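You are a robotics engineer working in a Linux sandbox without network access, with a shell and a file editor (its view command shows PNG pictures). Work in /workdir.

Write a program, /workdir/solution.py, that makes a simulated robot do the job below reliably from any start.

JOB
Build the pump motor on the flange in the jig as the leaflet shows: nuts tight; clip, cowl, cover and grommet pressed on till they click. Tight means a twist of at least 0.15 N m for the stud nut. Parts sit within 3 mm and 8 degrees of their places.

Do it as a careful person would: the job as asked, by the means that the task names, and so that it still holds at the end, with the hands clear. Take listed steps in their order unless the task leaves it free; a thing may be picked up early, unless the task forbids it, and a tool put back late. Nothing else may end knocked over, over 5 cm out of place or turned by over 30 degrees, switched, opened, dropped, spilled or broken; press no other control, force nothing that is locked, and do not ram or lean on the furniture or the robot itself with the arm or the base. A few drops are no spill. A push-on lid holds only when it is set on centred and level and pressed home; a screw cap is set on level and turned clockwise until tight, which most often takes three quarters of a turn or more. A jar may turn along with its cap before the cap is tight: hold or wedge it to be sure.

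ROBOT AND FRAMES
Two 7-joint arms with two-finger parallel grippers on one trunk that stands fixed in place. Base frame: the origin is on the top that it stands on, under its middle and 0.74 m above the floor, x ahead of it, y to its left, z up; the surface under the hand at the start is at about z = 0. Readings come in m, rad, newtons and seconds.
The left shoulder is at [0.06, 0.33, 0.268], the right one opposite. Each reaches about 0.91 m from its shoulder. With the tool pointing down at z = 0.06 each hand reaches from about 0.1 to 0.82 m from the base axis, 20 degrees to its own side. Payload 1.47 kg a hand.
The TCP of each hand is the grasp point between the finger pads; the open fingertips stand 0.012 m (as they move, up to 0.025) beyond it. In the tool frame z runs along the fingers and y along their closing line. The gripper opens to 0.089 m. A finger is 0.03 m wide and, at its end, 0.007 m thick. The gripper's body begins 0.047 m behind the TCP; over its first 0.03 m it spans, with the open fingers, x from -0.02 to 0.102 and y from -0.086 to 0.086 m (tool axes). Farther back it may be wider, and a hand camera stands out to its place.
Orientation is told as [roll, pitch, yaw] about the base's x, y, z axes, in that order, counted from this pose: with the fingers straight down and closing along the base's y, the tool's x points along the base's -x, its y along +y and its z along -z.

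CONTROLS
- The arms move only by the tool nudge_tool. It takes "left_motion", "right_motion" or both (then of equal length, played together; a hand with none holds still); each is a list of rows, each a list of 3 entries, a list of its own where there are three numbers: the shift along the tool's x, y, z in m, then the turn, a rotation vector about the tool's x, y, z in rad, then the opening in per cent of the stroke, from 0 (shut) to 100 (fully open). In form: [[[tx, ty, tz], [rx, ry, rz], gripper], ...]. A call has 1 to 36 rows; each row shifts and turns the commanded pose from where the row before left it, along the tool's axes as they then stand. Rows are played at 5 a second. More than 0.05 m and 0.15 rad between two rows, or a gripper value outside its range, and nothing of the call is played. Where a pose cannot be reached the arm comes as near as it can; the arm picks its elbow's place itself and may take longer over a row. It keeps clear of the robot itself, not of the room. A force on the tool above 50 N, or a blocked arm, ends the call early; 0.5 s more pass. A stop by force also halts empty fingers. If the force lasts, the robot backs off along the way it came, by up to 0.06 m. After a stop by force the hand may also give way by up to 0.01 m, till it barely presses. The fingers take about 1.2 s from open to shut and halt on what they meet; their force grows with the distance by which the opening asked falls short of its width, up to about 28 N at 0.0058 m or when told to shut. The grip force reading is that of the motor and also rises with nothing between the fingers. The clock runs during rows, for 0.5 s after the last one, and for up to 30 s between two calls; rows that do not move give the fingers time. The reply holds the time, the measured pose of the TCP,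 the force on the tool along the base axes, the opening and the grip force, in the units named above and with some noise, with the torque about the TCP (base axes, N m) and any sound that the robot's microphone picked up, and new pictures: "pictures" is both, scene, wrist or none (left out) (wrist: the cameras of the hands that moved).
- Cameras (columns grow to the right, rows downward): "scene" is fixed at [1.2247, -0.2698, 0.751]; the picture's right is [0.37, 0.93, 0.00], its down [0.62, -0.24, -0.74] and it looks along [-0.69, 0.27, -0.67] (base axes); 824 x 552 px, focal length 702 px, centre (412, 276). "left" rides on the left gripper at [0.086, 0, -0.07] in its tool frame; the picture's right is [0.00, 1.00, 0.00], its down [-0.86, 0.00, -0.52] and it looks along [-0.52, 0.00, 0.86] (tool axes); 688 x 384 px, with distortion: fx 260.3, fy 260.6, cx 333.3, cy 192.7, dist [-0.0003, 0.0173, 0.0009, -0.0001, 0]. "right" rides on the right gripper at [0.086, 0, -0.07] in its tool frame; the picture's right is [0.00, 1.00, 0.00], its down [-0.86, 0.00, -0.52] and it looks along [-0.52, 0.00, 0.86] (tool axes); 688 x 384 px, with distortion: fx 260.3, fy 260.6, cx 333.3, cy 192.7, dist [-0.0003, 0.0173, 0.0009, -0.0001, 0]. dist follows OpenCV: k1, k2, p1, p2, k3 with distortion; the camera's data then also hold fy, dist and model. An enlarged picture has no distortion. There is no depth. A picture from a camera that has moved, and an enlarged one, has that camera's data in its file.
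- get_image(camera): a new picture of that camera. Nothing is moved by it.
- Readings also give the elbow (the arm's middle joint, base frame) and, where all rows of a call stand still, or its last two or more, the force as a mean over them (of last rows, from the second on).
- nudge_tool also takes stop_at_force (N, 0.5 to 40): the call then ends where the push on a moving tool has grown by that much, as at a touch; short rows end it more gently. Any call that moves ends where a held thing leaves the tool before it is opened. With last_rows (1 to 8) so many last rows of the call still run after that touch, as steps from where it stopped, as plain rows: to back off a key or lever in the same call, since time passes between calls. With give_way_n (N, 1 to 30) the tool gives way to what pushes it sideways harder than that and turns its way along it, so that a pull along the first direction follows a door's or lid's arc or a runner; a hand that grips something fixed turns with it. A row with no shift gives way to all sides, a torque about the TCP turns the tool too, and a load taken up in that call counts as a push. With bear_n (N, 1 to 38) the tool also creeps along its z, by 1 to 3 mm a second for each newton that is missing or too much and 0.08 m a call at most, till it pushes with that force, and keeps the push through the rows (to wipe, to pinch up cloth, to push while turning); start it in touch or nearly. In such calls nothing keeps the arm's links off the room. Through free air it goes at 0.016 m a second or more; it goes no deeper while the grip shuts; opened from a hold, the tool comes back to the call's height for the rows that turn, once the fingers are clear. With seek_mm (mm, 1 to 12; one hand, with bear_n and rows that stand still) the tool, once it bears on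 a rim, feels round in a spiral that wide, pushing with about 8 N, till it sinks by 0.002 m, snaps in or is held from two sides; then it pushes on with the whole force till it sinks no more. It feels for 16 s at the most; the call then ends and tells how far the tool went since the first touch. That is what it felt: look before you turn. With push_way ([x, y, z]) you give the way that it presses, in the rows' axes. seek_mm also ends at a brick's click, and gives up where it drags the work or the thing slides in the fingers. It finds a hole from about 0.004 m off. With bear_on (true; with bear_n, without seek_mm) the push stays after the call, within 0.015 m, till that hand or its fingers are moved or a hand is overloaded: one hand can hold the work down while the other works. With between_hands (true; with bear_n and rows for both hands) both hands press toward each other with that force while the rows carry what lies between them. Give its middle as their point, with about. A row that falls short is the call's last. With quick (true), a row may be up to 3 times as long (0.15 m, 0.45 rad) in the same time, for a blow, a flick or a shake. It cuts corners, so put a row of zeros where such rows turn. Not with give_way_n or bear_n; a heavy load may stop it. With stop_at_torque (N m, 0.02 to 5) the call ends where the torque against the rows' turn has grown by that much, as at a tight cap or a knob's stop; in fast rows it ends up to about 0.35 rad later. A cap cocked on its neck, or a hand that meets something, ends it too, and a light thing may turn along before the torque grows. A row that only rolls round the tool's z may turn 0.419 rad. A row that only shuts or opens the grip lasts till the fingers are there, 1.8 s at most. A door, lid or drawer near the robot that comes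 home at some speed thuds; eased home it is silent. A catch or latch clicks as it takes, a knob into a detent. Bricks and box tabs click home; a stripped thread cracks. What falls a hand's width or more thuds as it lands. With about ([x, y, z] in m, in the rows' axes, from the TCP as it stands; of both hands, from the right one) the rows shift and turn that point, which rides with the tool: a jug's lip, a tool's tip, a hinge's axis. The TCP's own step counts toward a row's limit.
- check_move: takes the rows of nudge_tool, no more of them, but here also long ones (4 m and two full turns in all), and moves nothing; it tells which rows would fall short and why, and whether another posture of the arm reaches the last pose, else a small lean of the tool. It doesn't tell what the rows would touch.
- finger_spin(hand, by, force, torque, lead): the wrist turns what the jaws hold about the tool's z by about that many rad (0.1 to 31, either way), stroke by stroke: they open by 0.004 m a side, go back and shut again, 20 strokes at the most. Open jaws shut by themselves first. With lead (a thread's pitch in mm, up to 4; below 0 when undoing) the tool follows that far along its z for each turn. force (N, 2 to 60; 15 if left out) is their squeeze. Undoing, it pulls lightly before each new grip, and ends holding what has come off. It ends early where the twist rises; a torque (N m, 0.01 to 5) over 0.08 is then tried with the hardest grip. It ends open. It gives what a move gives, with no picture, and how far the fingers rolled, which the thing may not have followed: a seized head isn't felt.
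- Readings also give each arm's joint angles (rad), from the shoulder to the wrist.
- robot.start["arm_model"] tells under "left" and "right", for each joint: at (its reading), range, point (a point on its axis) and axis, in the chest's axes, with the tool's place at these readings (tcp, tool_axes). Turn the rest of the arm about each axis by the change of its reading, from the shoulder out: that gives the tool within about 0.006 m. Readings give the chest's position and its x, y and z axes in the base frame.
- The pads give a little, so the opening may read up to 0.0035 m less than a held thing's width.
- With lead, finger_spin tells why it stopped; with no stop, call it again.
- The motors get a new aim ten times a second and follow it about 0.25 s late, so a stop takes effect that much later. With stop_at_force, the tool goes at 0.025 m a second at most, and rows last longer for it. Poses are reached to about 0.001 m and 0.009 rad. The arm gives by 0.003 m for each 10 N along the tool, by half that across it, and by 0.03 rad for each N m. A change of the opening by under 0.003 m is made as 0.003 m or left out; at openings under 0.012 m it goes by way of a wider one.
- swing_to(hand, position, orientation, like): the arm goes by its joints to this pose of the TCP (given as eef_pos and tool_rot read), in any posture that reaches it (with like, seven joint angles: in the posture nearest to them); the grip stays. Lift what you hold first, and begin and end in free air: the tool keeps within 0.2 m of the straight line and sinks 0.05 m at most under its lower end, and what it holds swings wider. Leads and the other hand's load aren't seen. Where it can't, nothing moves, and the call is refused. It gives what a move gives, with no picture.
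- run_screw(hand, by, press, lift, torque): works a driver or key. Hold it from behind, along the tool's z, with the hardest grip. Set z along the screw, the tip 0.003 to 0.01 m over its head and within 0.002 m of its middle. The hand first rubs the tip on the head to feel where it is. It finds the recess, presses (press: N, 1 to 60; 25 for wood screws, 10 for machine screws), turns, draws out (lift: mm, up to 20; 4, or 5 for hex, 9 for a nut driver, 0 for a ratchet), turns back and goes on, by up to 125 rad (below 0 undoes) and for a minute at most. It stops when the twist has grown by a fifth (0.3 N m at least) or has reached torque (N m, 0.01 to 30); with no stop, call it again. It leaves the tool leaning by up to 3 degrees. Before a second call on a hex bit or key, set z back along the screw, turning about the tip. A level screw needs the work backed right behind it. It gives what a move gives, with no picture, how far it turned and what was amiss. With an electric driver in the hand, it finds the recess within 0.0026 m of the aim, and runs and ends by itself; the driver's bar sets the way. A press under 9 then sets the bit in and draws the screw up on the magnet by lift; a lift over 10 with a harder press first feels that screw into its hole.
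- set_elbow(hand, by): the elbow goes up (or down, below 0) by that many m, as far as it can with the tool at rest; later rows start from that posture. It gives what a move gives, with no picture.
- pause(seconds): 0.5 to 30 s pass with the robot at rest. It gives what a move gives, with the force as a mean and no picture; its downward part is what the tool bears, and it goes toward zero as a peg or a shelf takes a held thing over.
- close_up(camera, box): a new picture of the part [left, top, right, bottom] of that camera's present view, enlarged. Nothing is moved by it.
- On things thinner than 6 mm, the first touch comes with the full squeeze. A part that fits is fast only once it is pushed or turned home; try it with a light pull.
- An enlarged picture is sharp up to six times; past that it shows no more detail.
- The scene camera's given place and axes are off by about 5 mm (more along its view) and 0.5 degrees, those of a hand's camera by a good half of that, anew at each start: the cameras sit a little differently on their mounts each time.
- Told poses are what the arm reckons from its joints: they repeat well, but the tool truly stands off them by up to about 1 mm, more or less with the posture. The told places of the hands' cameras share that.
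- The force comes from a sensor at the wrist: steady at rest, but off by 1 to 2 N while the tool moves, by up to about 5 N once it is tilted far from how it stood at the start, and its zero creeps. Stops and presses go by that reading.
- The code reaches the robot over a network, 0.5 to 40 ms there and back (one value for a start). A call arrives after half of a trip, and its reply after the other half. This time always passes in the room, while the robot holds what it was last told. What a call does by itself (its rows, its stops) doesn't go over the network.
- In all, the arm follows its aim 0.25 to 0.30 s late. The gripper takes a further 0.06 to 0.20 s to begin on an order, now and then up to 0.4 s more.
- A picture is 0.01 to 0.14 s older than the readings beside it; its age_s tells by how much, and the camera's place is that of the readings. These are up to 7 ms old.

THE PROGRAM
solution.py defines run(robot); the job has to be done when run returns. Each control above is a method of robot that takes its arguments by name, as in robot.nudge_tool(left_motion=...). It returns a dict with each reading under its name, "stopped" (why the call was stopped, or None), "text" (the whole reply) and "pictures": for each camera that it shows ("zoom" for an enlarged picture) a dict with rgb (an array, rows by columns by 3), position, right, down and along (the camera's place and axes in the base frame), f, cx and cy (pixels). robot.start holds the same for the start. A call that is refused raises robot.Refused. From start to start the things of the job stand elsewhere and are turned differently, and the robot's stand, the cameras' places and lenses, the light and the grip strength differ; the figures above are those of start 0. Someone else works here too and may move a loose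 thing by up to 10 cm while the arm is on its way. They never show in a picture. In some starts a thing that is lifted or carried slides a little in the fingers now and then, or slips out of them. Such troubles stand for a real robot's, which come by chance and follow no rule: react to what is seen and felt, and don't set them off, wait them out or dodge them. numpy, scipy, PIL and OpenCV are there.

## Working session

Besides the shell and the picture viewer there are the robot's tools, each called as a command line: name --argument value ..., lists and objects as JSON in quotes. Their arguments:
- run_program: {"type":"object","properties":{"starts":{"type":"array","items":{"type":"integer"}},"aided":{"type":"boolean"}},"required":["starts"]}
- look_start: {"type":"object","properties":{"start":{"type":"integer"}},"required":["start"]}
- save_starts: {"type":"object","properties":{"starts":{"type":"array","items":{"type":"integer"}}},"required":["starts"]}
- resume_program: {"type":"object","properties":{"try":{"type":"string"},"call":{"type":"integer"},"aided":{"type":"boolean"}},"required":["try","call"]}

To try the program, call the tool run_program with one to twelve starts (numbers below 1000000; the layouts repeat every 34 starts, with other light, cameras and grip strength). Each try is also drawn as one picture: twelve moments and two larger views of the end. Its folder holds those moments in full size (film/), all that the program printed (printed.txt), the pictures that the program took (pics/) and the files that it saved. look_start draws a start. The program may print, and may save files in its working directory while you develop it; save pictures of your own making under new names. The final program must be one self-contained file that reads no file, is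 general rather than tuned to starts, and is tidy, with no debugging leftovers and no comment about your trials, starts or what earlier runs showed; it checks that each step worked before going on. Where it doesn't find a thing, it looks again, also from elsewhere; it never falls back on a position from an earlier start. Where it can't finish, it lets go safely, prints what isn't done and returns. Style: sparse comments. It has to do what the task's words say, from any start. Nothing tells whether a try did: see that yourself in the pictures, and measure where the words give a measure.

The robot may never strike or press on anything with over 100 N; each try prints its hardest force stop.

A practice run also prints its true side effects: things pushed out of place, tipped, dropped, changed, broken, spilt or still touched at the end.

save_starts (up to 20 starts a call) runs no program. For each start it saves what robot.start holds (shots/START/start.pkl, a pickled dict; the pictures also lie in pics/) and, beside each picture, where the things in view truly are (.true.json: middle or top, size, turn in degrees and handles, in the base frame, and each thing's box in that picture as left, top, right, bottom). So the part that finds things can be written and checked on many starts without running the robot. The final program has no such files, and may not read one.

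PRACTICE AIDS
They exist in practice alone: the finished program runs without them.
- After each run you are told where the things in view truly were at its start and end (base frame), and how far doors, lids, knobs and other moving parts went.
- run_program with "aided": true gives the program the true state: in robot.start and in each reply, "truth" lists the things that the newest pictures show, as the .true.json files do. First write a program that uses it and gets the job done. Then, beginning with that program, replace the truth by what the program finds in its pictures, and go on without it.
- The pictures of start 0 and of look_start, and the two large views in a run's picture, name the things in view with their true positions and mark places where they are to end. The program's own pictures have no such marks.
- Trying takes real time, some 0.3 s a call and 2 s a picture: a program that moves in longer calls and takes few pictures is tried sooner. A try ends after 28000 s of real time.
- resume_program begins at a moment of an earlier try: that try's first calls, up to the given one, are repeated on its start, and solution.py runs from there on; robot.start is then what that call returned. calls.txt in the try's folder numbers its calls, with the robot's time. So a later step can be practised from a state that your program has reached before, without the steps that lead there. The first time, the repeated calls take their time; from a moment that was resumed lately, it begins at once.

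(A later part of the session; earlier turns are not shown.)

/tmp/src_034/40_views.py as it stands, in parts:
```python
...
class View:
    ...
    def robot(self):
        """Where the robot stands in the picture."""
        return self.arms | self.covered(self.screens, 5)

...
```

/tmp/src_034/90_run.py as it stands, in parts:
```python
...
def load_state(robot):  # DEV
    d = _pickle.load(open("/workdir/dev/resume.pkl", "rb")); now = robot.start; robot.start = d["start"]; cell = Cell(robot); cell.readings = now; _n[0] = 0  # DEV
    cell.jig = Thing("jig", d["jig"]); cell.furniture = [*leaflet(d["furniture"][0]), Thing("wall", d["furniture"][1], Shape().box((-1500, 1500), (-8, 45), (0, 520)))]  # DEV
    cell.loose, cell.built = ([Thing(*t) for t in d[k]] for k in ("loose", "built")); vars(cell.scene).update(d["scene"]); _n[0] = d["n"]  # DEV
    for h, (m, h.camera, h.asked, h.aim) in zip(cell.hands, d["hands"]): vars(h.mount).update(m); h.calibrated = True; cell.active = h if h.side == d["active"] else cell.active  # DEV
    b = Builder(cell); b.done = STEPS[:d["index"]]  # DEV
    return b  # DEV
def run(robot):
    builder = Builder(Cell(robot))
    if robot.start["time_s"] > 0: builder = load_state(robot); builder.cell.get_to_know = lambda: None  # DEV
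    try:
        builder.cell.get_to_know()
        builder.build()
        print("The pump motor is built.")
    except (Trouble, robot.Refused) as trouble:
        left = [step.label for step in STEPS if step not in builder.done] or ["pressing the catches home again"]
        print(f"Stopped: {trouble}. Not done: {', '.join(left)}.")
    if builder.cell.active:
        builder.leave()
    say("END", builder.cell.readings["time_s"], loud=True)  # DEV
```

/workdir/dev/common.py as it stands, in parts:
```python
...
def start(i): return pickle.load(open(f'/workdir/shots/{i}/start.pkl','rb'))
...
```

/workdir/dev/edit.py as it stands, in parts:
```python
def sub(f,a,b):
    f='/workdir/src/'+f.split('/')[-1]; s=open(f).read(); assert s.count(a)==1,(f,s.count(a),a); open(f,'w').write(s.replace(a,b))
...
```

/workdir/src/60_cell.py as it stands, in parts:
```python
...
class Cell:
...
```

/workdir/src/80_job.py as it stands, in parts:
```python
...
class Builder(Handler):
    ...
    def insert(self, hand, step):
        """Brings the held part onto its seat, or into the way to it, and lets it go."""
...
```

```bash
cd /workdir && wc -l src/*.py && cat src/80_job.py
```

```text
    18 src/05_dev.py
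   235 src/10_geom.py
   157 src/20_shapes.py
   134 src/30_arm.py
   299 src/40_views.py
   106 src/45_edges.py
   106 src/47_lying.py
   285 src/50_hand.py
   320 src/60_cell.py
   235 src/70_grips.py
   558 src/80_job.py
    23 src/90_run.py
  2476 total
# ---------------------------------------------------------------- handling parts

WEIGHTS = {"stator": 6.6, "rotor": 3.3, "shield": 1.4}


class Handler:
    """Takes parts up, keeps an eye on them and sets them down."""

    def __init__(self, cell):
        self.cell, self.taken = cell, None

    def approach(self, reach, part):
        """Brings the open fingers round the part, looking at it twice on the way."""
        cell, hand = self.cell, reach.hand
        for search, sure in ((0.007, 0.85 * SURE), (0.003, 0.55 * SURE)):
            if not cell.confirm(hand, part, search, sure):
                raise Trouble(f"the {part.name} is not where it was")
            pose = part.pose @ reach.hold
            hand.move(shifted(pose, (part.top + 0.008 - lowest([pose], reach.opening)[0]) * UP))
        hand.move(pose, stop_at_force=8)

    def take(self, reach, part):
        cell, hand, grip = self.cell, reach.hand, reach.grip
        cell.activate(hand, part.place)
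        hand.grip(min(reach.opening, hand.asked))
        hand.travel(reach.joints)
        hand.grip(reach.opening)
        try:
            self.approach(reach, part)
            hand.zero()
            hand.grip(grip.shut * MM)
            if not max(grip.width - 4, grip.shut + 0.5) < hand.opening / MM < grip.width + 2.5:
                raise Trouble(f"the fingers missed the {part.name}")
        except Trouble:
            hand.failed.append(reach.pose)
            cell.forget(part)
            hand.grip(reach.opening)
            raise
        hand.held, hand.hold, hand.width = part, inverse(hand.pose) @ part.pose, hand.opening
        self.taken = replace(reach, pose=hand.pose)
        self.measure(hand, [part.pose], freedom(1, 0.1, 0.01, 2) if part.stands else freedom(1.5, 1, 4, 4))
        self.lift(hand)
        if reach.aside:
            hand.move(above(reach.pose, reach.rise, reach.aside), step=0.015)
        self.regard(hand)
        self.withdraw(hand)

    def lift(self, hand):
        """Lifts the part a little. One that pulls the work along is set straight for a second try, and then left there."""
        part = hand.held
        if part.bottom < 0.004:
            hand.rise(0.012, 0.003)
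            return hand.rise(0.008)
        axis = part.pose[:3, 2] * np.sign(part.pose[2, 2])
        straight = centred(part.name, part.middle, turn(np.cross(axis, UP)) @ part.pose[:3, :3]).pose @ inverse(hand.hold)
        for start in [hand.pose, straight][:1 + (axis[2] > 0.85)]:
            hand.play(line(hand.aim, start, 0.003), stop_at_force=12)
            for _ in range(4):
                hand.rise(0.005, 0.003)
                if -hand.load[2] > WEIGHTS.get(part.name, 0.5) + 2.5:
                    hand.move(start, step=0.003)
                    break
            else:
                return None
        self.let_go(hand, self.taken.opening)
        self.cell.forget(part)
        raise Trouble(f"the {part.name} is stuck")

    def measure(self, hand, poses, leeway):
        """Sees how the part sits in the hand; the first of the poses is left only for a clearly better one."""
        part, things = hand.held, self.cell.standing()
        view, trials = self.cell.look_at(hand, part, 0.008), [Thing(part.name, pose) for pose in poses]
        support, seen = fit(trials[0], [view], leeway, 0.003, things), trials[0]
        if support < 0.62:
            scores = [support] + [fit(trial, [view], leeway, 0.003, things) - 0.08 for trial in trials[1:]]
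            support, seen = max(scores), trials[np.argmax(scores)]
        note("held", view, seen, support, things)  # DEV
        say("  held", part.name, round(support, 2), trials.index(seen), (seen.place - part.place) @ hand.pose[:3, :3] / MM, np.degrees(turn_vector(seen.pose[:3, :3] @ part.pose[:3, :3].T) @ hand.pose[:3, :3]))  # DEV
        if support > 0.42:
            part.pose, hand.hold = seen.pose, inverse(hand.pose) @ seen.pose

    def regard(self, hand):
        """Measures whether the lifted part has slid or swung in the fingers, and objects if it has gone too far."""
        part, pads = hand.held, frame((0, 0, fingertip(hand.width) - 0.004))
        slid = [shifted(part.pose, -slide * UP) for slide in (0, 0.003, 0.006, 0.009, 0.012)]
        swung = [hand.pose @ pads @ frame(axes=turn((0, angle, 0))) @ inverse(pads) @ hand.hold
                 for angle in np.outer((0.1, 0.2, 0.35, 0.5), (1, -1)).ravel()]
        self.measure(hand, slid + swung, freedom(0.35 + 20 * norm(hand.hold[:3, 3] - pads[:3, 3]), 1, 1.2, 1))
        off = inverse(pads) @ hand.hold @ self.taken.hold @ pads
        say("  slide", norm(off[:3, 3]) / MM, "swing", np.degrees(lean_of(self.taken.hold @ hand.hold)))  # DEV
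        if norm(off[:3, 3]) > 0.006 or lean_of(self.taken.hold @ hand.hold) > 0.09:
            raise Trouble(f"the {part.name} has shifted in the fingers")

    def let_go(self, hand, opening):
        part, hand.held = hand.held, None
        hand.play([hand.aim] * 2, min(hand.width + RELEASE, opening))
        if opening > hand.asked + 0.003:
            hand.grip(opening)
        hand.rise(max(part.top + 0.008 - lowest([hand.pose], opening)[0], 0.003), 0.012)

    def withdraw(self, hand):
        """Rises straight up, clear of all that stands near."""
        near = [thing.top for thing in self.cell.standing()
                if norm((thing.middle - hand.pose[:3, 3])[:2]) < min(thing.shape.radius, 0.06) + 0.03]
        bottom = min(lowest([hand.pose], hand.opening)[0], hand.held.bottom if hand.held else 1)
        rise = max([self.cell.clutter, *near]) + 0.018 - bottom
        if rise > 0.003:
            hand.rise(rise, 0.015)

    def set_down(self, hand):
        """Puts the held part on a free spot, as upright as can be, or else back where it was."""
        cell, part = self.cell, hand.held
        reach = rest_option(cell, hand, part, self.taken.grip, inverse(hand.hold)) or self.taken
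        say("set down", part.name, reach.pose[:3, 3] / MM, "lean", np.degrees(lean_of(reach.pose @ hand.hold)), "back" if reach is self.taken else "", loud=True)  # DEV
        hand.travel(reach.joints)
        hand.move(shifted(reach.pose, 0.022 * UP), step=0.02)
        if hand.touch(reach.pose, 4, 0.003) and hand.pose[2, 3] > reach.pose[2, 3] + 0.002:
            hand.press(7, reach.pose[2, 3] + 0.001)
            hand.ease()
        self.let_go(hand, reach.opening)
        if lean_of(part.pose) < 0.5 and part.bottom < 0.005:
            part.pose = level(*part.place[:2], 0, yaw_of(part.pose))
        else:
            cell.forget(part)
        self.withdraw(hand)

    def rake(self, reach, part):
        """Draws a part away from the work with the shut fingertips."""
        hand = reach.hand
        say("rake", part.name, hand.side, "tilt", np.degrees(np.pi - lean_of(reach.pose)), reach.merit, reach.aside, loud=True)  # DEV
        self.cell.activate(hand, part.place)
        hand.grip(0)
        hand.travel(reach.joints)
        hand.move(above(reach.pose, 0.02), step=0.015)
        if hand.touch(above(reach.pose, -0.005), 3):
            hand.play(line(hand.aim, shifted(hand.aim, 0.014 * outward(self.cell, part)), 0.002), stop_at_force=10)
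        hand.rise(0.02)
        hand.move(above(reach.pose, reach.rise, reach.aside), step=0.015)

    def shift(self, part):
        """Stands a part where a hand can take it to the jig, or else takes a neighbour out of its way, or else rakes it free."""
        cell = self.cell
        others = [other for other in cell.loose if other is not part and other.name in GRIPS]
        for each in [part, *sorted((other for other in others if other.distance(part.middle[None])[0] < 0.07),
                                   key=lambda other: norm(other.middle - part.middle))]:
            if reach := shift_option(cell, each):
                say("shift", each.name, reach.hand.side, "tilt", np.degrees(np.pi - lean_of(reach.pose)), reach.grip.width, reach.grip.tip, loud=True)  # DEV
                self.take(reach, each)
                return self.set_down(reach.hand)
        reach = rake_option(cell, part)
        cell.forget(part)
        cell.forgive()
        if reach:
            self.rake(reach, part)
        raise Trouble(f"no hand can get at the {part.name}")

    def clear_hand(self):
        """Leaves the working hand empty and in free air."""
        hand = self.cell.active
        hand.ease()
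        self.withdraw(hand)
        if hand.held:
            self.set_down(hand)


# ---------------------------------------------------------------- the job

PITCH = 1.0
THREAD = 5.9
TIGHT = 0.25
FIRM = 42


@dataclass
class Step:
    """Heights of the part's foot in mm: on its seat, where it meets its mate, and where it can no longer go astray."""
    label: str
    seat: float
    entry: float
    snug: float
    on: str = "jig"
    at: tuple = (0, 0)
    clicks: bool = False
    tight: bool = True
    drop: int = 0
    span: float = 0
    push: float = 12

    @property
    def name(self):
        return self.label.split()[-1]

    @property
    def turns(self):
        """The turns about its own axis that leave the part as it was."""
        return np.arange(0, 6.28, PERIODS[self.name]) if self.name in PERIODS else ALL_ROUND


STEPS = [
    Step("lower bearing", 42, 46, 46.6, drop=3),
    Step("stator", 42, 99.5, 44, span=55, push=5),
    Step("rotor", 12, 102, 40, "stator"),
    Step("upper bearing", 96, 144, 141.5, "rotor", drop=5, span=12.5),
    Step("spacer", 104, 144, 141.5, "rotor", drop=2, span=12.5),
    Step("shield", 96, 144, 103, span=20),
    Step("first nut", 108, 123.5, 121, at=STUDS[0], tight=False, push=5),
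    Step("second nut", 108, 123.5, 121, at=STUDS[1], push=5),
    # Tightened alone, the first nut would lever the shield up.
    Step("tightening of the first nut", 108, 123.5, 121, at=STUDS[0], push=5),
    Step("third nut", 108, 123.5, 121, at=STUDS[2], push=5),
    Step("seal", 116, 144, 141.5, "rotor", drop=1, span=12.5),
    Step("fan", 124, 144, 141.5, "rotor", drop=1, span=12.5),
    Step("clip", 136.7, 144, 141.5, "rotor", clicks=True),
    Step("cowl", 108, 149, 112, clicks=True),
    Step("connector", 62.2, 90, 87.5, "stator", (12.1, BOX_Y), drop=14),
    Step("capacitor", 63.3, 90, 87.5, "stator", (-9.4, BOX_Y), drop=14),
    Step("cover", 86, 90, 88.8, "stator", (0, BOX_Y), clicks=True),
    Step("grommet", 106, 111, 109.3, "cover", (0, BOX_Y), clicks=True),
]


class Builder(Handler):
    def __init__(self, cell):
        super().__init__(cell)
        self.done, self.began, self.tries = [], 0, 0

    def seat(self, step, height=None):
        return self.cell.jig.pose @ level(*np.array([*step.at, step.seat if height is None else height]) * MM)

    def height(self, part):
        return (part.place[2] - self.cell.jig.place[2]) / MM

    def mate(self, step):
        return next(thing for thing in [*self.cell.built, self.cell.jig] if thing.name == step.on)

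    def mouth(self, step):
        """Where the part meets its mate, in the mate's frame."""
        mate = self.mate(step)
        return np.array([*(step.at if mate.name in ("jig", "stator") else (0, 0)), step.entry - self.height(mate)]) * MM

    def in_way(self, step, part):
        """Whether the part is on its seat or needs only a push to get there."""
        off = inverse(self.seat(step)) @ part.pose
        straight = lean_of(off) < 0.2 and (part.name not in PERIODS or abs(wrap(yaw_of(off), PERIODS[part.name])) < 0.1)
        highest = np.clip(step.entry - 1, step.snug, step.snug + 3)
        return straight and norm(off[:2, 3]) < 0.0025 and step.seat - 3 < self.height(part) < highest

    # ------------------------------------------------------------ planning

    def seat_options(self, hand, step, part, holds, opening, drops):
        """Ways to come straight down to these poses in the frame of the seated part."""
        cell = self.cell
        things = cell.everything(part)
        least = max(step.entry * MM, *(thing.top for thing in [cell.jig, *cell.built])) + 0.022 - step.seat * MM
        poses = [self.seat(step) @ hold for hold in holds]
        rises, joints, ease = approaches(hand, poses, opening, least + np.array([0, 0.015, 0.03]))
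        options = []
        for i in np.nonzero(np.isfinite(rises))[0]:
            lifted = [shifted(poses[i], drop * MM * UP) for drop in range(drops + 1)]
            frees = clearance(lifted, opening, things)
            drop = np.argmax(frees > 0.0006)
            free = clearance([shifted(lifted[drop], 0.004 * UP)], opening, things, rises[i] - 0.004)[0]
            if min(frees[drop], free) > 0.0006:
                target = self.seat(step, min(step.entry, step.seat + 50) + 6)[:3, 3]
                seen = in_sight(hand, [shifted(poses[i], (step.entry - step.seat + 22) * MM * UP)], target, things)[0]
                merit = min(free, 0.006) / 0.002 + 4 * ease[i] + 2 * seen - 0.4 * drop
                options.append(Reach(hand, holds[i], None, opening, poses[i], rises[i], joints[i], merit))
        return options

    def place_option(self, hand, step, part, grip, hold):
        holds = [level(yaw=yaw) @ hold for yaw in step.turns]
        options = self.seat_options(hand, step, part, holds, grip.width * MM + RELEASE, step.drop)
        for option in options:
            option.merit -= 0.2 * np.abs(option.joints - hand.joints).max()
        return best(options)

    def plans(self, hand, step, part, grip, tilt):
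        """Ways to take the part that also let the same hand put it in."""
        places, period = {}, PERIODS.get(part.name, np.pi / 12)
        for option in pick_options(self.cell, hand, part, grip, upright_holds(grip, tilt)):
            side = round(wrap(heading(option.hold[:2, 1]) + 0.01, period), 2)
            if side not in places:
                places[side] = self.place_option(hand, step, part, grip, option.hold)
            if places[side]:
                option.merit += places[side].merit + 1.5 * (hand is self.cell.active) - 0.1 * np.abs(option.joints - hand.joints).max()
                yield option

    def plan(self, step, part):
        for tilt in TILTS[:4]:
            plans = []
            for hand in self.cell.ready():
                with self.cell.other_parked(hand, part.place):
                    plans += [plan for grip in GRIPS[part.name] if grip.merit >= 0 for plan in self.plans(hand, step, part, grip, tilt)]
            if plans:
                return best(plans)
        return None

    # ------------------------------------------------------------ putting a part in

    def bring(self, reach, hover):
        """Carries the part low to beside the work, and only there lifts it over."""
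        hand, over, centre = reach.hand, shifted(reach.pose, reach.rise * UP), self.cell.jig.place * (1, 1, 0)
< truncated 62 characters >and.pose[:3, 3] - centre) + np.array([0, 0.6, -0.6, 1.2, -1.2])
        for side, out in grid(sides, (0.14, 0.18)) if climb > 0.03 else []:
            corner = frame(centre + (out * np.cos(side), out * np.sin(side), over[2, 3]), over[:3, :3])
            stop = shifted(corner, -climb * UP)
            joints, good = hand.arm.solve(np.array([stop, *line(stop, corner), *line(corner, over)]), reach.joints)
            smooth = good.all() and hand.arm.slack(joints).min() > 0.25 and np.abs(np.diff(joints, axis=0)).max() < 0.5
            if smooth and hand.room(joints).min() > 0.012:
                hand.travel(joints[0])
                return hand.move(corner, over, over, hover, step=0.025)
        hand.travel(reach.joints)
        return hand.move(hover, step=0.02)

    def sight(self, hand, step):
        """Measures the work and the held part from the posture in which they are to meet."""
        cell, mate, mouth = self.cell, self.mate(step), self.mouth(step)
        view, jig = cell.look(hand, cell.jig.place + 0.06 * UP, 0.075), Thing("jig", cell.jig.pose)
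        support = fit(jig, [view], freedom(1, 0.7, 0.01, 0.3), 0.002, [*cell.standing(cell.jig), hand.held])
        note("jig", view, jig, support, [*cell.standing(cell.jig), hand.held])  # DEV
        say("  jig", support, (jig.place - cell.jig.place) / MM, np.degrees(wrap(yaw_of(jig.pose) - yaw_of(cell.jig.pose))))  # DEV
        if support > 0.5:
            change = jig.pose @ inverse(cell.jig.pose)
            for thing in [cell.jig, *cell.built]:
                thing.pose = change @ thing.pose
        if mate is not cell.jig:
            trial, screens, slim = Thing(mate.name, mate.pose), [*cell.standing(mate), hand.held], mate.name == "rotor"
            view = cell.look(hand, carry(mate.pose, mouth - 0.007 * UP), 0.02 if slim else 0.04)
            if (shown_edges(view, trial, screens)[0][:, 2] > mouth[2] - 0.002).sum() > 14:
                support = fit(trial, [view], freedom(0.4, 0.2, 1 if slim else 0.05, 0.8), 0.003, screens)
                mate.pose = trial.pose if support > 0.45 else mate.pose
                note("mate", view, trial, support, screens)  # DEV
                say("  mate", mate.name, support, carry(inverse(cell.jig.pose) @ mate.pose, [(0, 0, 0), mouth]).ravel() / MM, np.degrees(yaw_of(inverse(cell.jig.pose) @ mate.pose)))  # DEV
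        self.regard(hand)

    def line_up(self, step, height):
        """The part's pose at this height, in line with its mate as that truly stands."""
        mate, pose = self.mate(step), self.seat(step, height)
        off = (carry(mate.pose, self.mouth(step)) - pose[:3, 3]) * (1, 1, 0)
        share = np.clip((height - 50) / (step.entry - 50), 0, 1) if "rotor" in (mate.name, step.name) else 1
        return shifted(pose, off * share) @ level(yaw=yaw_of(inverse(pose) @ mate.pose) if mate.name == "stator" else 0)

    def lower(self, hand, step, spin):
        """Feels for the way in and eases the part down, as far as the fingers have room."""
        cell, part, height = self.cell, hand.held, step.entry
        for attempt in range(9):
            spread, twist = 0.0009 * np.ceil((attempt - 1) / 4), 0.012 * (attempt > 0) * (-1) ** attempt * (part.name in PERIODS)
            probe = level(spread * np.cos(1.7 * attempt), spread * np.sin(1.7 * attempt), 0, twist) @ spin @ inverse(hand.hold)
            heights = step.seat + np.arange(step.drop + 5)
            poses = [self.line_up(step, each) @ probe for each in heights]
            free = clearance(poses, hand.width + RELEASE, cell.standing()) > 0.0003
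            lowest_free = np.argmax(free) if free.any() else step.drop
            hand.move(self.line_up(step, min(height, step.entry) + 3) @ probe, step=0.01)
            if hand.touch(poses[lowest_free], 5) and self.height(part) > heights[lowest_free] + 1:
                hand.press(step.push, poses[lowest_free][2, 3] + 0.0007)
                hand.ease()
                if step.on == "stator" and step.at[1] and self.height(part) > step.entry - 1:
                    hand.seek(10)
            height = self.height(part)
            say("  lowered", attempt, carry(inverse(cell.jig.pose), part.place) / MM, "release", heights[lowest_free])  # DEV
            inside = height < step.entry - 2.5
            if height < max(step.snug, heights[lowest_free] + 1.5) or cell.clicked(self.began) or inside and attempt > 1:
                return
            hand.rise(0.003)
            if not inside:
                self.regard(hand)
        raise Trouble(f"the {part.name} does not go in")

    def insert(self, hand, step):
        """Brings the held part onto its seat, or into the way to it, and lets it go."""
        cell, part = self.cell, hand.held
        reach = self.place_option(hand, replace(step, drop=step.drop + 2), part, self.taken.grip, inverse(hand.hold))
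        if not reach:
            raise Trouble(f"the {part.name} cannot be put in as it is held")
        spin = reach.hold @ hand.hold
        say("insert", step.name, "camera", np.degrees(heading((inverse(cell.jig.pose) @ reach.pose)[:2, 0])), "merit", reach.merit)  # DEV
        self.bring(reach, self.line_up(step, step.entry + 22) @ reach.hold)
        self.sight(hand, step)
        try:
            self.lower(hand, step, spin)
            self.let_go(hand, reach.opening)
        except Trouble:
            if part not in cell.lost or not self.in_way(step, part):
                raise
            cell.loose.append(cell.lost.pop())
        part.pose = self.line_up(step, self.height(part))

    # ------------------------------------------------------------ pressing and screwing

    def come_over(self, hand, step, part, opening, tip):
        """Stands the hand upright over the seat and tells its pose with the fingertips at that height on the seated part."""
        self.withdraw(hand)
        holds = [tool_pose((0, 0, tip + fingertip(opening)), yaw) for yaw in ALL_ROUND]
        options = self.seat_options(hand, step, part, holds, opening, 4)
        for option in options:
            option.merit -= 0.7 * np.abs(option.joints - hand.joints).max()
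        reach = best(options)
        if not reach:
            self.cell.activate(hand.other if hand.other.calibrated else hand, part.place)
            raise Trouble(f"the {hand.side} hand cannot get over the {step.name}")
        hand.grip(opening)
        hand.travel(reach.joints)
        return shifted(reach.pose, (self.line_up(step, step.entry) - self.seat(step, step.entry))[:3, 3])

    def press_home(self, hand, step, part):
        """Presses the part down with the fingertips; tells whether it sits at its depth and, if it is to click, has clicked."""
        cell, again, height = self.cell, step in self.done, self.height(part)
        home = self.come_over(hand, step, part, step.span * MM, part.shape.height)
        # A part that stuck on its way may have slid up in the fingers.
        stuck = height > step.seat + step.drop + 3
        highest = home[2, 3] + (max(height, step.snug if stuck else step.seat) - step.seat + 3.5) * MM
        hand.move(shifted(home, (highest + 0.003 - home[2, 3]) * UP), step=0.02)
        if not hand.touch(shifted(home, -0.008 * UP), 4) or not home[2, 3] - 0.0035 < hand.pose[2, 3] < highest:
            say("  felt", step.name, (hand.pose[2, 3] - home[2, 3]) / MM + step.seat, loud=True)  # DEV
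            return False
        touched = hand.pose[2, 3]  # DEV
        if step.clicks and not cell.clicked(self.began):
            for _ in range(1 + again):
                hand.press(FIRM, home[2, 3] - 0.004, steady=True)
        else:
            hand.press(FIRM, home[2, 3] + 0.001, steady=True)
            hand.press(min(hand.load[2] + 8, FIRM), home[2, 3] - 0.004, steady=True)
        over = (hand.pose[2, 3] - home[2, 3]) / MM
        say("  pressed", step.name, (touched - home[2, 3]) / MM + step.seat, "->", over + step.seat, "of", step.seat, "force", hand.load[2], cell.sounds[self.began:], loud=True)  # DEV
        hand.ease()
        part.pose = self.line_up(step, step.seat)
        if step.clicks and not cell.clicked(self.began):
            return -2.2 < over < (2.2 if again else 0.9) and (again or self.tries > 1)
        return -3.4 < over < 2.2

    def gauge(self, hand, step, part):
        """Sees how high a nut stands on its stud; the height counted from its turns is finer, and is kept if it agrees."""
        view = self.cell.look(hand, self.seat(step, step.seat + 12)[:3, 3], 0.028)
        trials = [Thing("nut", self.seat(step, height)) for height in np.arange(step.seat - 1, step.entry, 2)]
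        scores = [fit(trial, [view], freedom(0.4, 2, 0.1, 0.01), 0, self.cell.standing(part)) for trial in trials]
        seen = trials[np.argmax(scores)]
        note("gauge", view, seen, max(scores), self.cell.standing(part))  # DEV
        say("  gauge", max(scores), carry(inverse(self.cell.jig.pose), seen.place) / MM, "was", self.height(part))  # DEV
        if max(scores) > 0.42 and abs(self.height(seen) - self.height(part)) > 1.9:
            part.pose = seen.pose

    def screw(self, hand, step, part):
        """Runs a nut down to just above the shield, or till it is tight; tells whether it got there."""
        home, tight = self.come_over(hand, step, part, 0.033, 0.009), False
        hand.move(shifted(home, 0.024 * UP), step=0.02)
        if abs(self.height(part) - step.seat - THREAD) < 1.9:
            part.pose = self.seat(step, step.seat + THREAD)
        for _ in range(8):
            self.gauge(hand, step, part)
            left = self.height(part) - step.seat
            if tight and abs(left) < 2.6 or not step.tight and left < 1:
                return True
            hand.move(tool_pose(home[:3, 3] + max(left, 0) * MM * UP, heading(hand.pose[:2, 0])), stop_at_force=8)
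            hand.grip(0)
            if hand.opening < 0.018:
                break
            rolled, tight = hand.spin(31 if step.tight else min(31, 2 * np.pi * (left - 0.7) / PITCH), TIGHT, PITCH)
            part.pose = self.seat(step, step.seat + max(left - PITCH * rolled / (2 * np.pi), 0))
            if hand.opening < 0.025:
                hand.grip(0.033)
        hand.grip(0.033)
        return False

    # ------------------------------------------------------------ working through the leaflet

    def find_again(self, step, part):
        """Looks for a lost part. One lost near its seat is looked for there first, and the hands keep clear of where it may stand."""
        cell, heights = self.cell, np.arange(step.seat, step.entry + 1, 3)
        hints = [self.seat(step, height) @ level(yaw=yaw) for height in heights for yaw in step.turns[:1 + (part.name in PERIODS)]]
        middle = carry(self.seat(step, heights[:8].mean()), part.shape.extent.mean(0))
        near = part.name == step.name and norm((part.middle - middle)[:2]) < 0.09 and part.bottom > 0.004
        highest = min(step.entry, step.seat + 50) + part.shape.height / MM
        cell.doubts = [Thing(part.name, self.seat(step, 0), Shape().tube(part.size / MM, 0, 0, highest))] * bool(near)
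        for _ in range(2):
            if near and cell.examine(part.name, middle, 0.03, hints) or cell.hunt(part.name, part.middle):
                break
        cell.doubts = []

    def choose(self, step):
        """The part to go on with: one that is on the work comes first."""
        cell = self.cell
        while cell.lost:
            self.find_again(step, cell.lost.pop())
        for _ in range(2):
            if parts := [part for part in cell.loose if part.name == step.name]:
                return min(parts, key=lambda part: (not self.in_way(step, part), part.bottom < 0.004, not part.stands,
                                                    norm(part.place - cell.jig.place)))
            cell.hunt(step.name)
        return next((part for part in cell.loose if part.name == step.name), None)

    def advance(self, step, part):
        """Does what comes next for the part; tells whether the step is done."""
        cell, inside = self.cell, self.in_way(step, part)
        self.tries += inside
        if not inside or self.tries % 3 == 0 and not cell.clicked(self.began):
            reach = part.stands and self.plan(step, part)
            if not reach:
                self.shift(part)
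                return False
            say("take", step.name, reach.hand.side, "tilt", np.degrees(np.pi - lean_of(reach.pose)), reach.grip.width, reach.merit, reach.rise)  # DEV
            self.take(reach, part)
            self.insert(reach.hand, step)
            self.tries = 1
        if not (self.screw if step.name == "nut" else self.press_home)(cell.active, step, part):
            cell.forget(part)
            raise Trouble(f"the {step.name} is not home")
        cell.loose.remove(part)
        cell.built.append(part)
        return True

    def do(self, step):
        cell, trouble = self.cell, f"the {step.name} cannot be brought to the jig"
        self.began, self.tries = len(cell.sounds), 0
        cell.forgive()
        for part in [part for part in cell.built if part.name == step.name and self.in_way(step, part)]:
            cell.built.remove(part)
            cell.loose.append(part)
        for _ in range(20):
            try:
                self.clear_hand()
                part = self.choose(step)
                if not part:
                    trouble = f"the {step.name} is nowhere to be seen"
                    break
                if self.advance(step, part):
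                    return
            except (Trouble, cell.robot.Refused) as error:
                trouble = error
                say("TROUBLE", trouble, loud=True)  # DEV
        raise Trouble(trouble)

    def secure(self, heard):
        """After the sound of a catch coming undone, presses again on those that are still in reach."""
        for _ in range(3):
            if "pop" in self.cell.sounds[heard:]:
                heard = len(self.cell.sounds)
                for step in {step.at: step for step in self.done if step.clicks}.values():
                    self.do(step)

    def build(self):
        for step in STEPS[len(self.done):]:
            save_state(self)  # DEV
            heard = len(self.cell.sounds)
            self.do(step)
            self.done.append(step)
            self.secure(heard)

    def leave(self):
        """Lets go of what is held, on whatever is below if there is no better place, and takes the hands away."""
        cell, hand = self.cell, self.cell.active
        for _ in range(2):
            with suppress(Trouble, cell.robot.Refused):
                self.clear_hand()
        with suppress(Trouble, cell.robot.Refused):
            if hand.held:
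                hand.touch(shifted(hand.pose, -hand.held.bottom * UP), 4, 0.005)
                self.let_go(hand, hand.width + RELEASE)
            cell.park(hand, cell.jig.place)
```

```bash
cd /workdir && python3 - <<'P'
import sys; sys.path.insert(0,'dev')
from edit import *
sub('src/90_run.py', '''    builder = Builder(Cell(robot))
    if robot.start["time_s"] > 0: builder = load_state(robot); builder.cell.get_to_know = lambda: None  # DEV
''', '''    resumed = robot.start["time_s"] > 0 and load_state(robot)  # DEV
    builder = Builder(Cell(robot))
    if resumed: builder = resumed; builder.cell.get_to_know = lambda: None  # DEV
''')
P
cat src/05_dev.py; cat src/70_grips.py
```

```text
import time as _time, pickle as _pickle, os as _os, sys as _sys  # DEV
_t0 = _time.time(); _n = [0]; _fits = []; _pics = []; _out = [None]  # DEV
def say(*a, loud=False):  # DEV
    if _out[0] is None: _out[0] = open("log.txt", "w")  # DEV
    with np.printoptions(suppress=True, linewidth=200):  # DEV
        for f in [_out[0]] + [_sys.stdout] * bool(loud): print("[%d %.0fs]" % (_n[0], _time.time() - _t0), *[np.round(x, 2) if isinstance(x, (float, np.ndarray, np.floating)) else x for x in a], flush=True, file=f)  # DEV
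def log(hand, r):  # DEV
    _n[0] += 1  # DEV
    extra = [l for l in r["text"].split("\n") if not any(l.startswith(k) for k in ("time_s", "left_", "right_", "chest", "hardest", "stops so")) and "joints allow" not in l]  # DEV
    say("    ", hand.side[0], "t %.1f" % r["time_s"], "p", hand.pose[:3, 3] / MM, "err", (hand.pose[:3, 3] - hand.aim[:3, 3]) / MM, "a", np.degrees(turn_vector(hand.pose[:3, :3] @ hand.aim[:3, :3].T)).round(1), "F", hand.reading("ft_force"), "w %.1f/%.0fN" % (hand.opening / MM, hand.reading("finger_force")), "T", hand.reading("wrist_torque"), "q", hand.joints[[2, 6]], *extra)  # DEV
def keep(cell, view, hand):  # DEV
    _n[0] += 1; _pics.append(_n[0]); _pickle.dump(_pics, open("pics.pkl", "wb")); view.number = _n[0]; view.side = hand.side if hand else "scene"; view.tool = (hand.pose, hand.opening) if hand else None  # DEV
def note(tag, view, thing, support, screens=(), more={}):  # DEV
    _fits.append(dict(more, tag=tag, number=view.number, told=view.told, bench=view.mount.bench, tool=view.tool, side=view.side, camera=view.pose, name=thing.name, pose=thing.pose, support=support, screens=[(s.name, s.pose, s.shape.tubes, s.shape.boxes) for s in [*screens, *view.screens] if s is not thing and view.may_hide(s, thing)]))  # DEV
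    _pickle.dump(_fits, open("fits.pkl", "wb"))  # DEV
_drops = {}  # DEV
def sabotage(hand, rows, options):  # DEV
    return rows  # DEV
# ---------------------------------------------------------------- choosing grips

TILTS = (0, 0.26, -0.26, 0.52, -0.5, 0.78, 0.95)
ACROSS_X, ACROSS_Y = np.array([0.5, 1.5]) * np.pi, np.array([0, 1]) * np.pi


@dataclass
class Grip:
    """The part's width there, the fingertips' height over its foot, their place along its y and the opening asked, in mm."""
    width: float
    tip: float
    sides: tuple = tuple(ALL_ROUND)
    y: float = 0
    merit: float = 0
    shut: float = 0


GRIPS = {
    "bearing": [Grip(26, 3)],
    "stator": [Grip(45, 14, [np.pi / 2], -52, 6), Grip(45, 16, [-np.pi / 2], -50, 3), Grip(62, 49.5, ACROSS_Y, merit=-1),
               Grip(62, 16, np.radians([50, 130, -50, -130]), merit=-3)],
    "rotor": [Grip(9.6, 104)],
    "spacer": [Grip(18, 2)],
    "shield": [Grip(54.4, 12.8)],
    "nut": [Grip(22.2, 9)],
    "seal": [Grip(20, 2, shut=16.5)],
    "fan": [Grip(48.5, 1.8)],
    "clip": [Grip(18, 3)],
    "cowl": [Grip(60, 20)],
    "capacitor": [Grip(20.5, 24)],
    "connector": [Grip(14, 22, ACROSS_X), Grip(20, 20, ACROSS_Y)],
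    "cover": [Grip(51.2, 5, ACROSS_X), Grip(33, 5, ACROSS_Y)],
    "grommet": [Grip(18, 6.5)],
}
# For parts that lie anyhow; the height is that at which the pads meet them.
WAISTS = {name: [replace(grip, tip=SHAPES[name].height / 2 / MM) for grip in grips] for name, grips in GRIPS.items()} | {
    "stator": [Grip(62, 30), Grip(62, 14, merit=-1), Grip(62, 48, merit=-1)],
    "rotor": [Grip(32.4, 59), Grip(9.6, 96, merit=-3)],
    "shield": [Grip(60, 9)],
    "nut": [Grip(22.2, 9), Grip(22.2, 7, merit=-1)],
}


def hold_pose(width, tip, yaw, tilt):
    """The tool's pose in a part's frame, with the pads' lowest point at the height tip."""
    axes = tool_pose((0, 0, 0), yaw, tilt)[:3, :3]
    corner, touch = (axes @ (-0.011 * share, 0, fingertip(width) - 0.005) for share in (np.sign(tilt), np.clip(tilt / 0.45, -1, 1)))
    return frame((-touch[0], -touch[1], tip + 0.005 - corner[2]), axes)


def above(pose, rise, aside=0.0):
    """The pose raised, and drawn aside the way the tool leans."""
    return shifted(pose, rise * UP - aside * pose[:3, 2] * (1, 1, 0))


def clearance(poses, opening, things, rise=0.0, aside=0.0):
    """How near the gripper comes to the things at each pose and on the way up from it."""
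    lifts = np.linspace(0, rise, int(np.ceil((rise + aside) / 0.02)) + 1)
    poses = np.array([above(pose, lift, np.interp(lift, (0.02, max(rise, 0.03)), (0, aside))) for pose in poses for lift in lifts])
    return gap(placed(gripper_balls(opening), poses), things).reshape(-1, len(lifts)).min(1)


@dataclass
class Reach:
    """A way for a hand to get at a part, or to put one down."""
    hand: Hand
    hold: np.ndarray
    grip: Grip
    opening: float
    pose: np.ndarray
    rise: float
    joints: np.ndarray
    merit: float
    aside: float = 0


def best(options):
    return max(options, key=lambda option: option.merit, default=None)


def approaches(hand, poses, opening, rises, aside=0.0):
    """For each pose the least of its rises from which the arm can come down, the posture there and its ease."""
    poses, rises = np.array(poses), np.broadcast_to(rises, (len(poses), np.shape(rises)[-1]))
    low, good = hand.postures(poses)
    good[good] = hand.room(low[good], opening, fingers=False) > 0.004
    chosen, joints = np.full(len(poses), np.nan), low.copy()
    for rise in rises.T:
        left = np.nonzero(good & np.isnan(chosen))[0]
        if len(left):
            high, reached = hand.arm.solve(np.array([above(poses[i], rise[i], aside) for i in left]), low[left])
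            fine = reached & (np.abs(high - low[left]).max(1) < 1) & (hand.room(high, opening) > 0.012)
            for share in (0.33, 0.67):
                fine[fine] = hand.room((low[left] * share + high * (1 - share))[fine], opening, fingers=False) > 0.004
            chosen[left[fine]], joints[left[fine]] = rise[left[fine]], high[fine]
    return chosen, joints, np.minimum(np.minimum(hand.arm.slack(low), hand.arm.slack(joints)), 0.4)


def lowest(poses, opening):
    """The height of the gripper's lowest point at each pose."""
    balls, heights = gripper_balls(opening), np.array(poses)[:, 2]
    return (heights[:, :3] @ balls[:, :3].T - balls[:, 3]).min(1) + heights[:, 3]


def pick_options(cell, hand, part, grip, holds):
    """Those of the holds with which the hand can take the part where it is."""
    others, width, poses = cell.everything(part), grip.width * MM, part.pose @ np.array(holds)
    untried, options = clearance(poses, width + 0.001, [part]) > -0.0002, []
    for pose in hand.failed:
        untried &= (norm(poses[:, :3, 3] - pose[:3, 3]) > 0.012) | (norm(turn_vector(poses[:, :3, :3] @ pose[:3, :3].T)) > 0.45)
    for spare, aside in ((0.012, 0), (0.006, 0), (0.006, 0.06)):
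        if aside and options:
            break
        least = max(cell.clutter, part.top) + 0.02 - lowest(poses, width + spare)
        rises, joints, ease = approaches(hand, poses, width + spare, least[:, None] + (0, 0.03, 0.07, 0.12), aside)
        for i in np.nonzero(untried & np.isfinite(rises))[0]:
            free = clearance(poses[[i]], width + spare, others, rises[i], aside)[0]
            if free > spare / 6 and clearance(poses[[i]], width + spare, [part], rises[i], aside)[0] > 0.0015:
                seen = in_sight(hand, [above(poses[i], 0.03)], part.middle, others)[0]
                merit = min(free, 0.012) / 0.006 + 2 * ease[i] + 3 * seen - 8 * (rises[i] - least[i]) + 100 * spare + grip.merit
                options.append(Reach(hand, holds[i], grip, width + spare, poses[i], rises[i], joints[i], merit, aside))
                untried[i] = False
    return options


def upright_holds(grip, tilt):
    return [level(y=grip.y * MM) @ hold_pose(grip.width * MM, grip.tip * MM, side, tilt) for side in grip.sides]


def resting(part, holds, width):
    """For each hold, the tool's pose over a spot where it lets the part go as upright as it can, and how far from upright that is."""
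    hull = part.shape.hull
    foot = np.abs(hull[hull[:, 2] < 0.0005, :2]).max(0).min()
    sway = 0.6 * np.arctan2(foot, part.shape.height / 2)
    axes = holds[:, :3, 1] * np.where((np.cross(UP, holds[:, :3, 2]) * holds[:, :3, 1]).sum(1) < 0, -1, 1)[:, None]
    poses, leans = holds.copy(), np.full(len(holds), np.inf)
    for lean in (np.pi, 2.3, np.pi / 2, 1.35, sway, sway / 2, 0):
        swings = Rotation.from_rotvec(lean * axes).as_matrix()
        trial = holds.copy()
        trial[:, :3] = swings @ holds[:, :3]
        trial[:, 2, 3] -= (swings[:, 2] @ hull.T).min(1)
        drop = np.maximum(0.0008 - lowest(trial, width), 0)
        trial[:, 2, 3] += drop
        cost = lean + 30 * drop + 100 * np.maximum(drop - 0.003, 0)
        fine = (drop < (0.003 if lean < 1 else 0.007)) & (trial[:, 2, 2] < -0.4) & (cost < leans)
        poses[fine], leans[fine] = trial[fine], cost[fine]
    return poses, leans


def any_holds(part, grip):
    """Holds round the part's waist that suit the way it lies, with their merits: the more upright they can set it down, the better."""
    width = grip.width * MM
    uphill = 0 if part.name in PERIODS else heading(part.pose[2, :3])
    aims = np.array([tool_pose((0, 0, grip.tip * MM), side + uphill, tilt) for side in grip.sides for tilt in np.arange(-24, 24) * np.pi / 24])
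    slopes = (part.pose @ aims)[:, 2]
    aims = aims[(slopes[:, 2] < -0.42) & (np.abs(slopes[:, 1]) < 0.45)]
    offsets = grid((-0.009, -0.004, 0, 0.004, 0.009), (-0.0015, 0.0005, 0.003, 0.006, 0.012))
    holds = (aims[:, None] @ np.array([frame((x, 0, deep - fingertip(width))) for x, deep in offsets])).reshape(-1, 4, 4)
    poses, (rests, leans) = part.pose @ holds, resting(part, holds, width)
    merits = np.tile(np.minimum(60 * offsets[:, 1], 1000 * offsets[:, 1] - 2.8) - 80 * np.abs(offsets[:, 0]), len(aims))
    merits += grip.merit - 4 * leans + 1.2 * (-poses[:, 2, 2] - rests[:, 2, 2]) - 2 * np.abs(poses[:, 2, 1])
    merits[lowest(poses, width) < 0.001] = -np.inf
    return holds[np.isfinite(merits)], merits[np.isfinite(merits)]


def free_spots(cell, hand, part):
    """Places on the bench with room all round and within easy reach, the best first."""
    spots = grid(np.arange(0.2, 0.66, 0.025), np.arange(-0.325, 0.33, 0.025), (0,))
    spots = spots[cell.before_wall(spots)]
    free = np.min([thing.distance(spots + 0.01 * UP) for thing in cell.everything(part)], 0) - part.size
    stretch = np.abs(norm((spots - hand.arm.shoulder)[:, :2]) - 0.45)
    merit = np.minimum(free, 0.07) / 0.015 - norm((spots - part.place)[:, :2]) / 0.15 - (stretch / 0.12) ** 2
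    chosen = []
    for spot in spots[free > 0.02][np.argsort(-merit[free > 0.02])]:
        if len(chosen) < 8 and all(norm(spot - other) > 0.06 for other in chosen):
            chosen.append(spot)
    return chosen


def rest_option(cell, hand, part, grip, hold):
    """A way to set the part, held so, down on a free spot."""
    others, opening = cell.everything(part), grip.width * MM + 0.012
    rests, leans = resting(part, hold[None], grip.width * MM)
    for spot in free_spots(cell, hand, part) if np.isfinite(leans[0]) else []:
        poses = np.array([level(*spot, yaw) @ rests[0] for yaw in ALL_ROUND[::2]])
        rises, joints, ease = approaches(hand, poses, opening, cell.clutter + np.array([0.02, 0.05, 0.1]))
        options = []
        for i in np.nonzero(np.isfinite(rises))[0]:
            free = clearance(poses[[i]], opening, others, rises[i])[0]
            if free > 0.006:
                merit = min(free, 0.03) / 0.015 + 4 * ease[i] - 0.5 * np.abs(joints[i] - hand.joints).max()
                options.append(Reach(hand, hold, grip, opening, poses[i], rises[i], joints[i], merit))
        if options:
            return best(options)
    return None


def shift_option(cell, part):
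    """A way to take a part, however it lies, and to set it down on a free spot."""
    batches = []
    for grip in WAISTS[part.name]:
        holds, merits = any_holds(part, grip)
        for rank in np.unique(np.floor(merits)):
            chosen = cell.chance.permutation(np.nonzero(np.floor(merits) == rank)[0])[:200]
            batches.append((rank, grip, holds[chosen]))
    if part.stands:
        batches += [(99 - i, grip, upright_holds(grip, tilt)) for i, tilt in enumerate(TILTS) for grip in GRIPS[part.name]]
    for _, grip, holds in sorted(batches, key=first, reverse=True):
        for hand in cell.ready():
            with cell.other_parked(hand, part.place):
                options = sorted(pick_options(cell, hand, part, grip, holds), key=lambda option: -option.merit)
                for option in options[:4]:
                    if rest_option(cell, hand, part, grip, option.hold):
                        return option
    return None


def outward(cell, part):
    return unit((part.middle - cell.jig.place) * (1, 1, 0))


def rake_option(cell, part):
    """A way to set the shut fingertips on a part that no grip reaches."""
    others, options = cell.everything(part), []
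    spots = [part.middle * (1, 1, 0) + share * part.shape.radius * turn(a * UP) @ outward(cell, part)
             for share, a in ((0, 0), (0.7, 0), (0.75, 0.6), (0.75, -0.6))]
    poses = np.array([shifted(hold_pose(0, part.top, yaw, tilt), spot) for spot in spots for yaw in ALL_ROUND for tilt in TILTS])
    for hand, aside in [(hand, aside) for hand in cell.ready() for aside in (0, 0.12)]:
        with cell.other_parked(hand, part.place):
            rises, joints, ease = approaches(hand, poses, 0, (0.08, 0.13, 0.18), aside)
        for i in np.nonzero(np.isfinite(rises))[0]:
            free = clearance(poses[[i]], 0, others, rises[i], aside)[0]
            if free > 0.001:
                merit = min(free, 0.004) / 0.002 + ease[i] + cell.chance.random() - i / len(poses)
                options.append(Reach(hand, None, None, 0, poses[i], rises[i], joints[i], merit, aside))
    return best(options)
```

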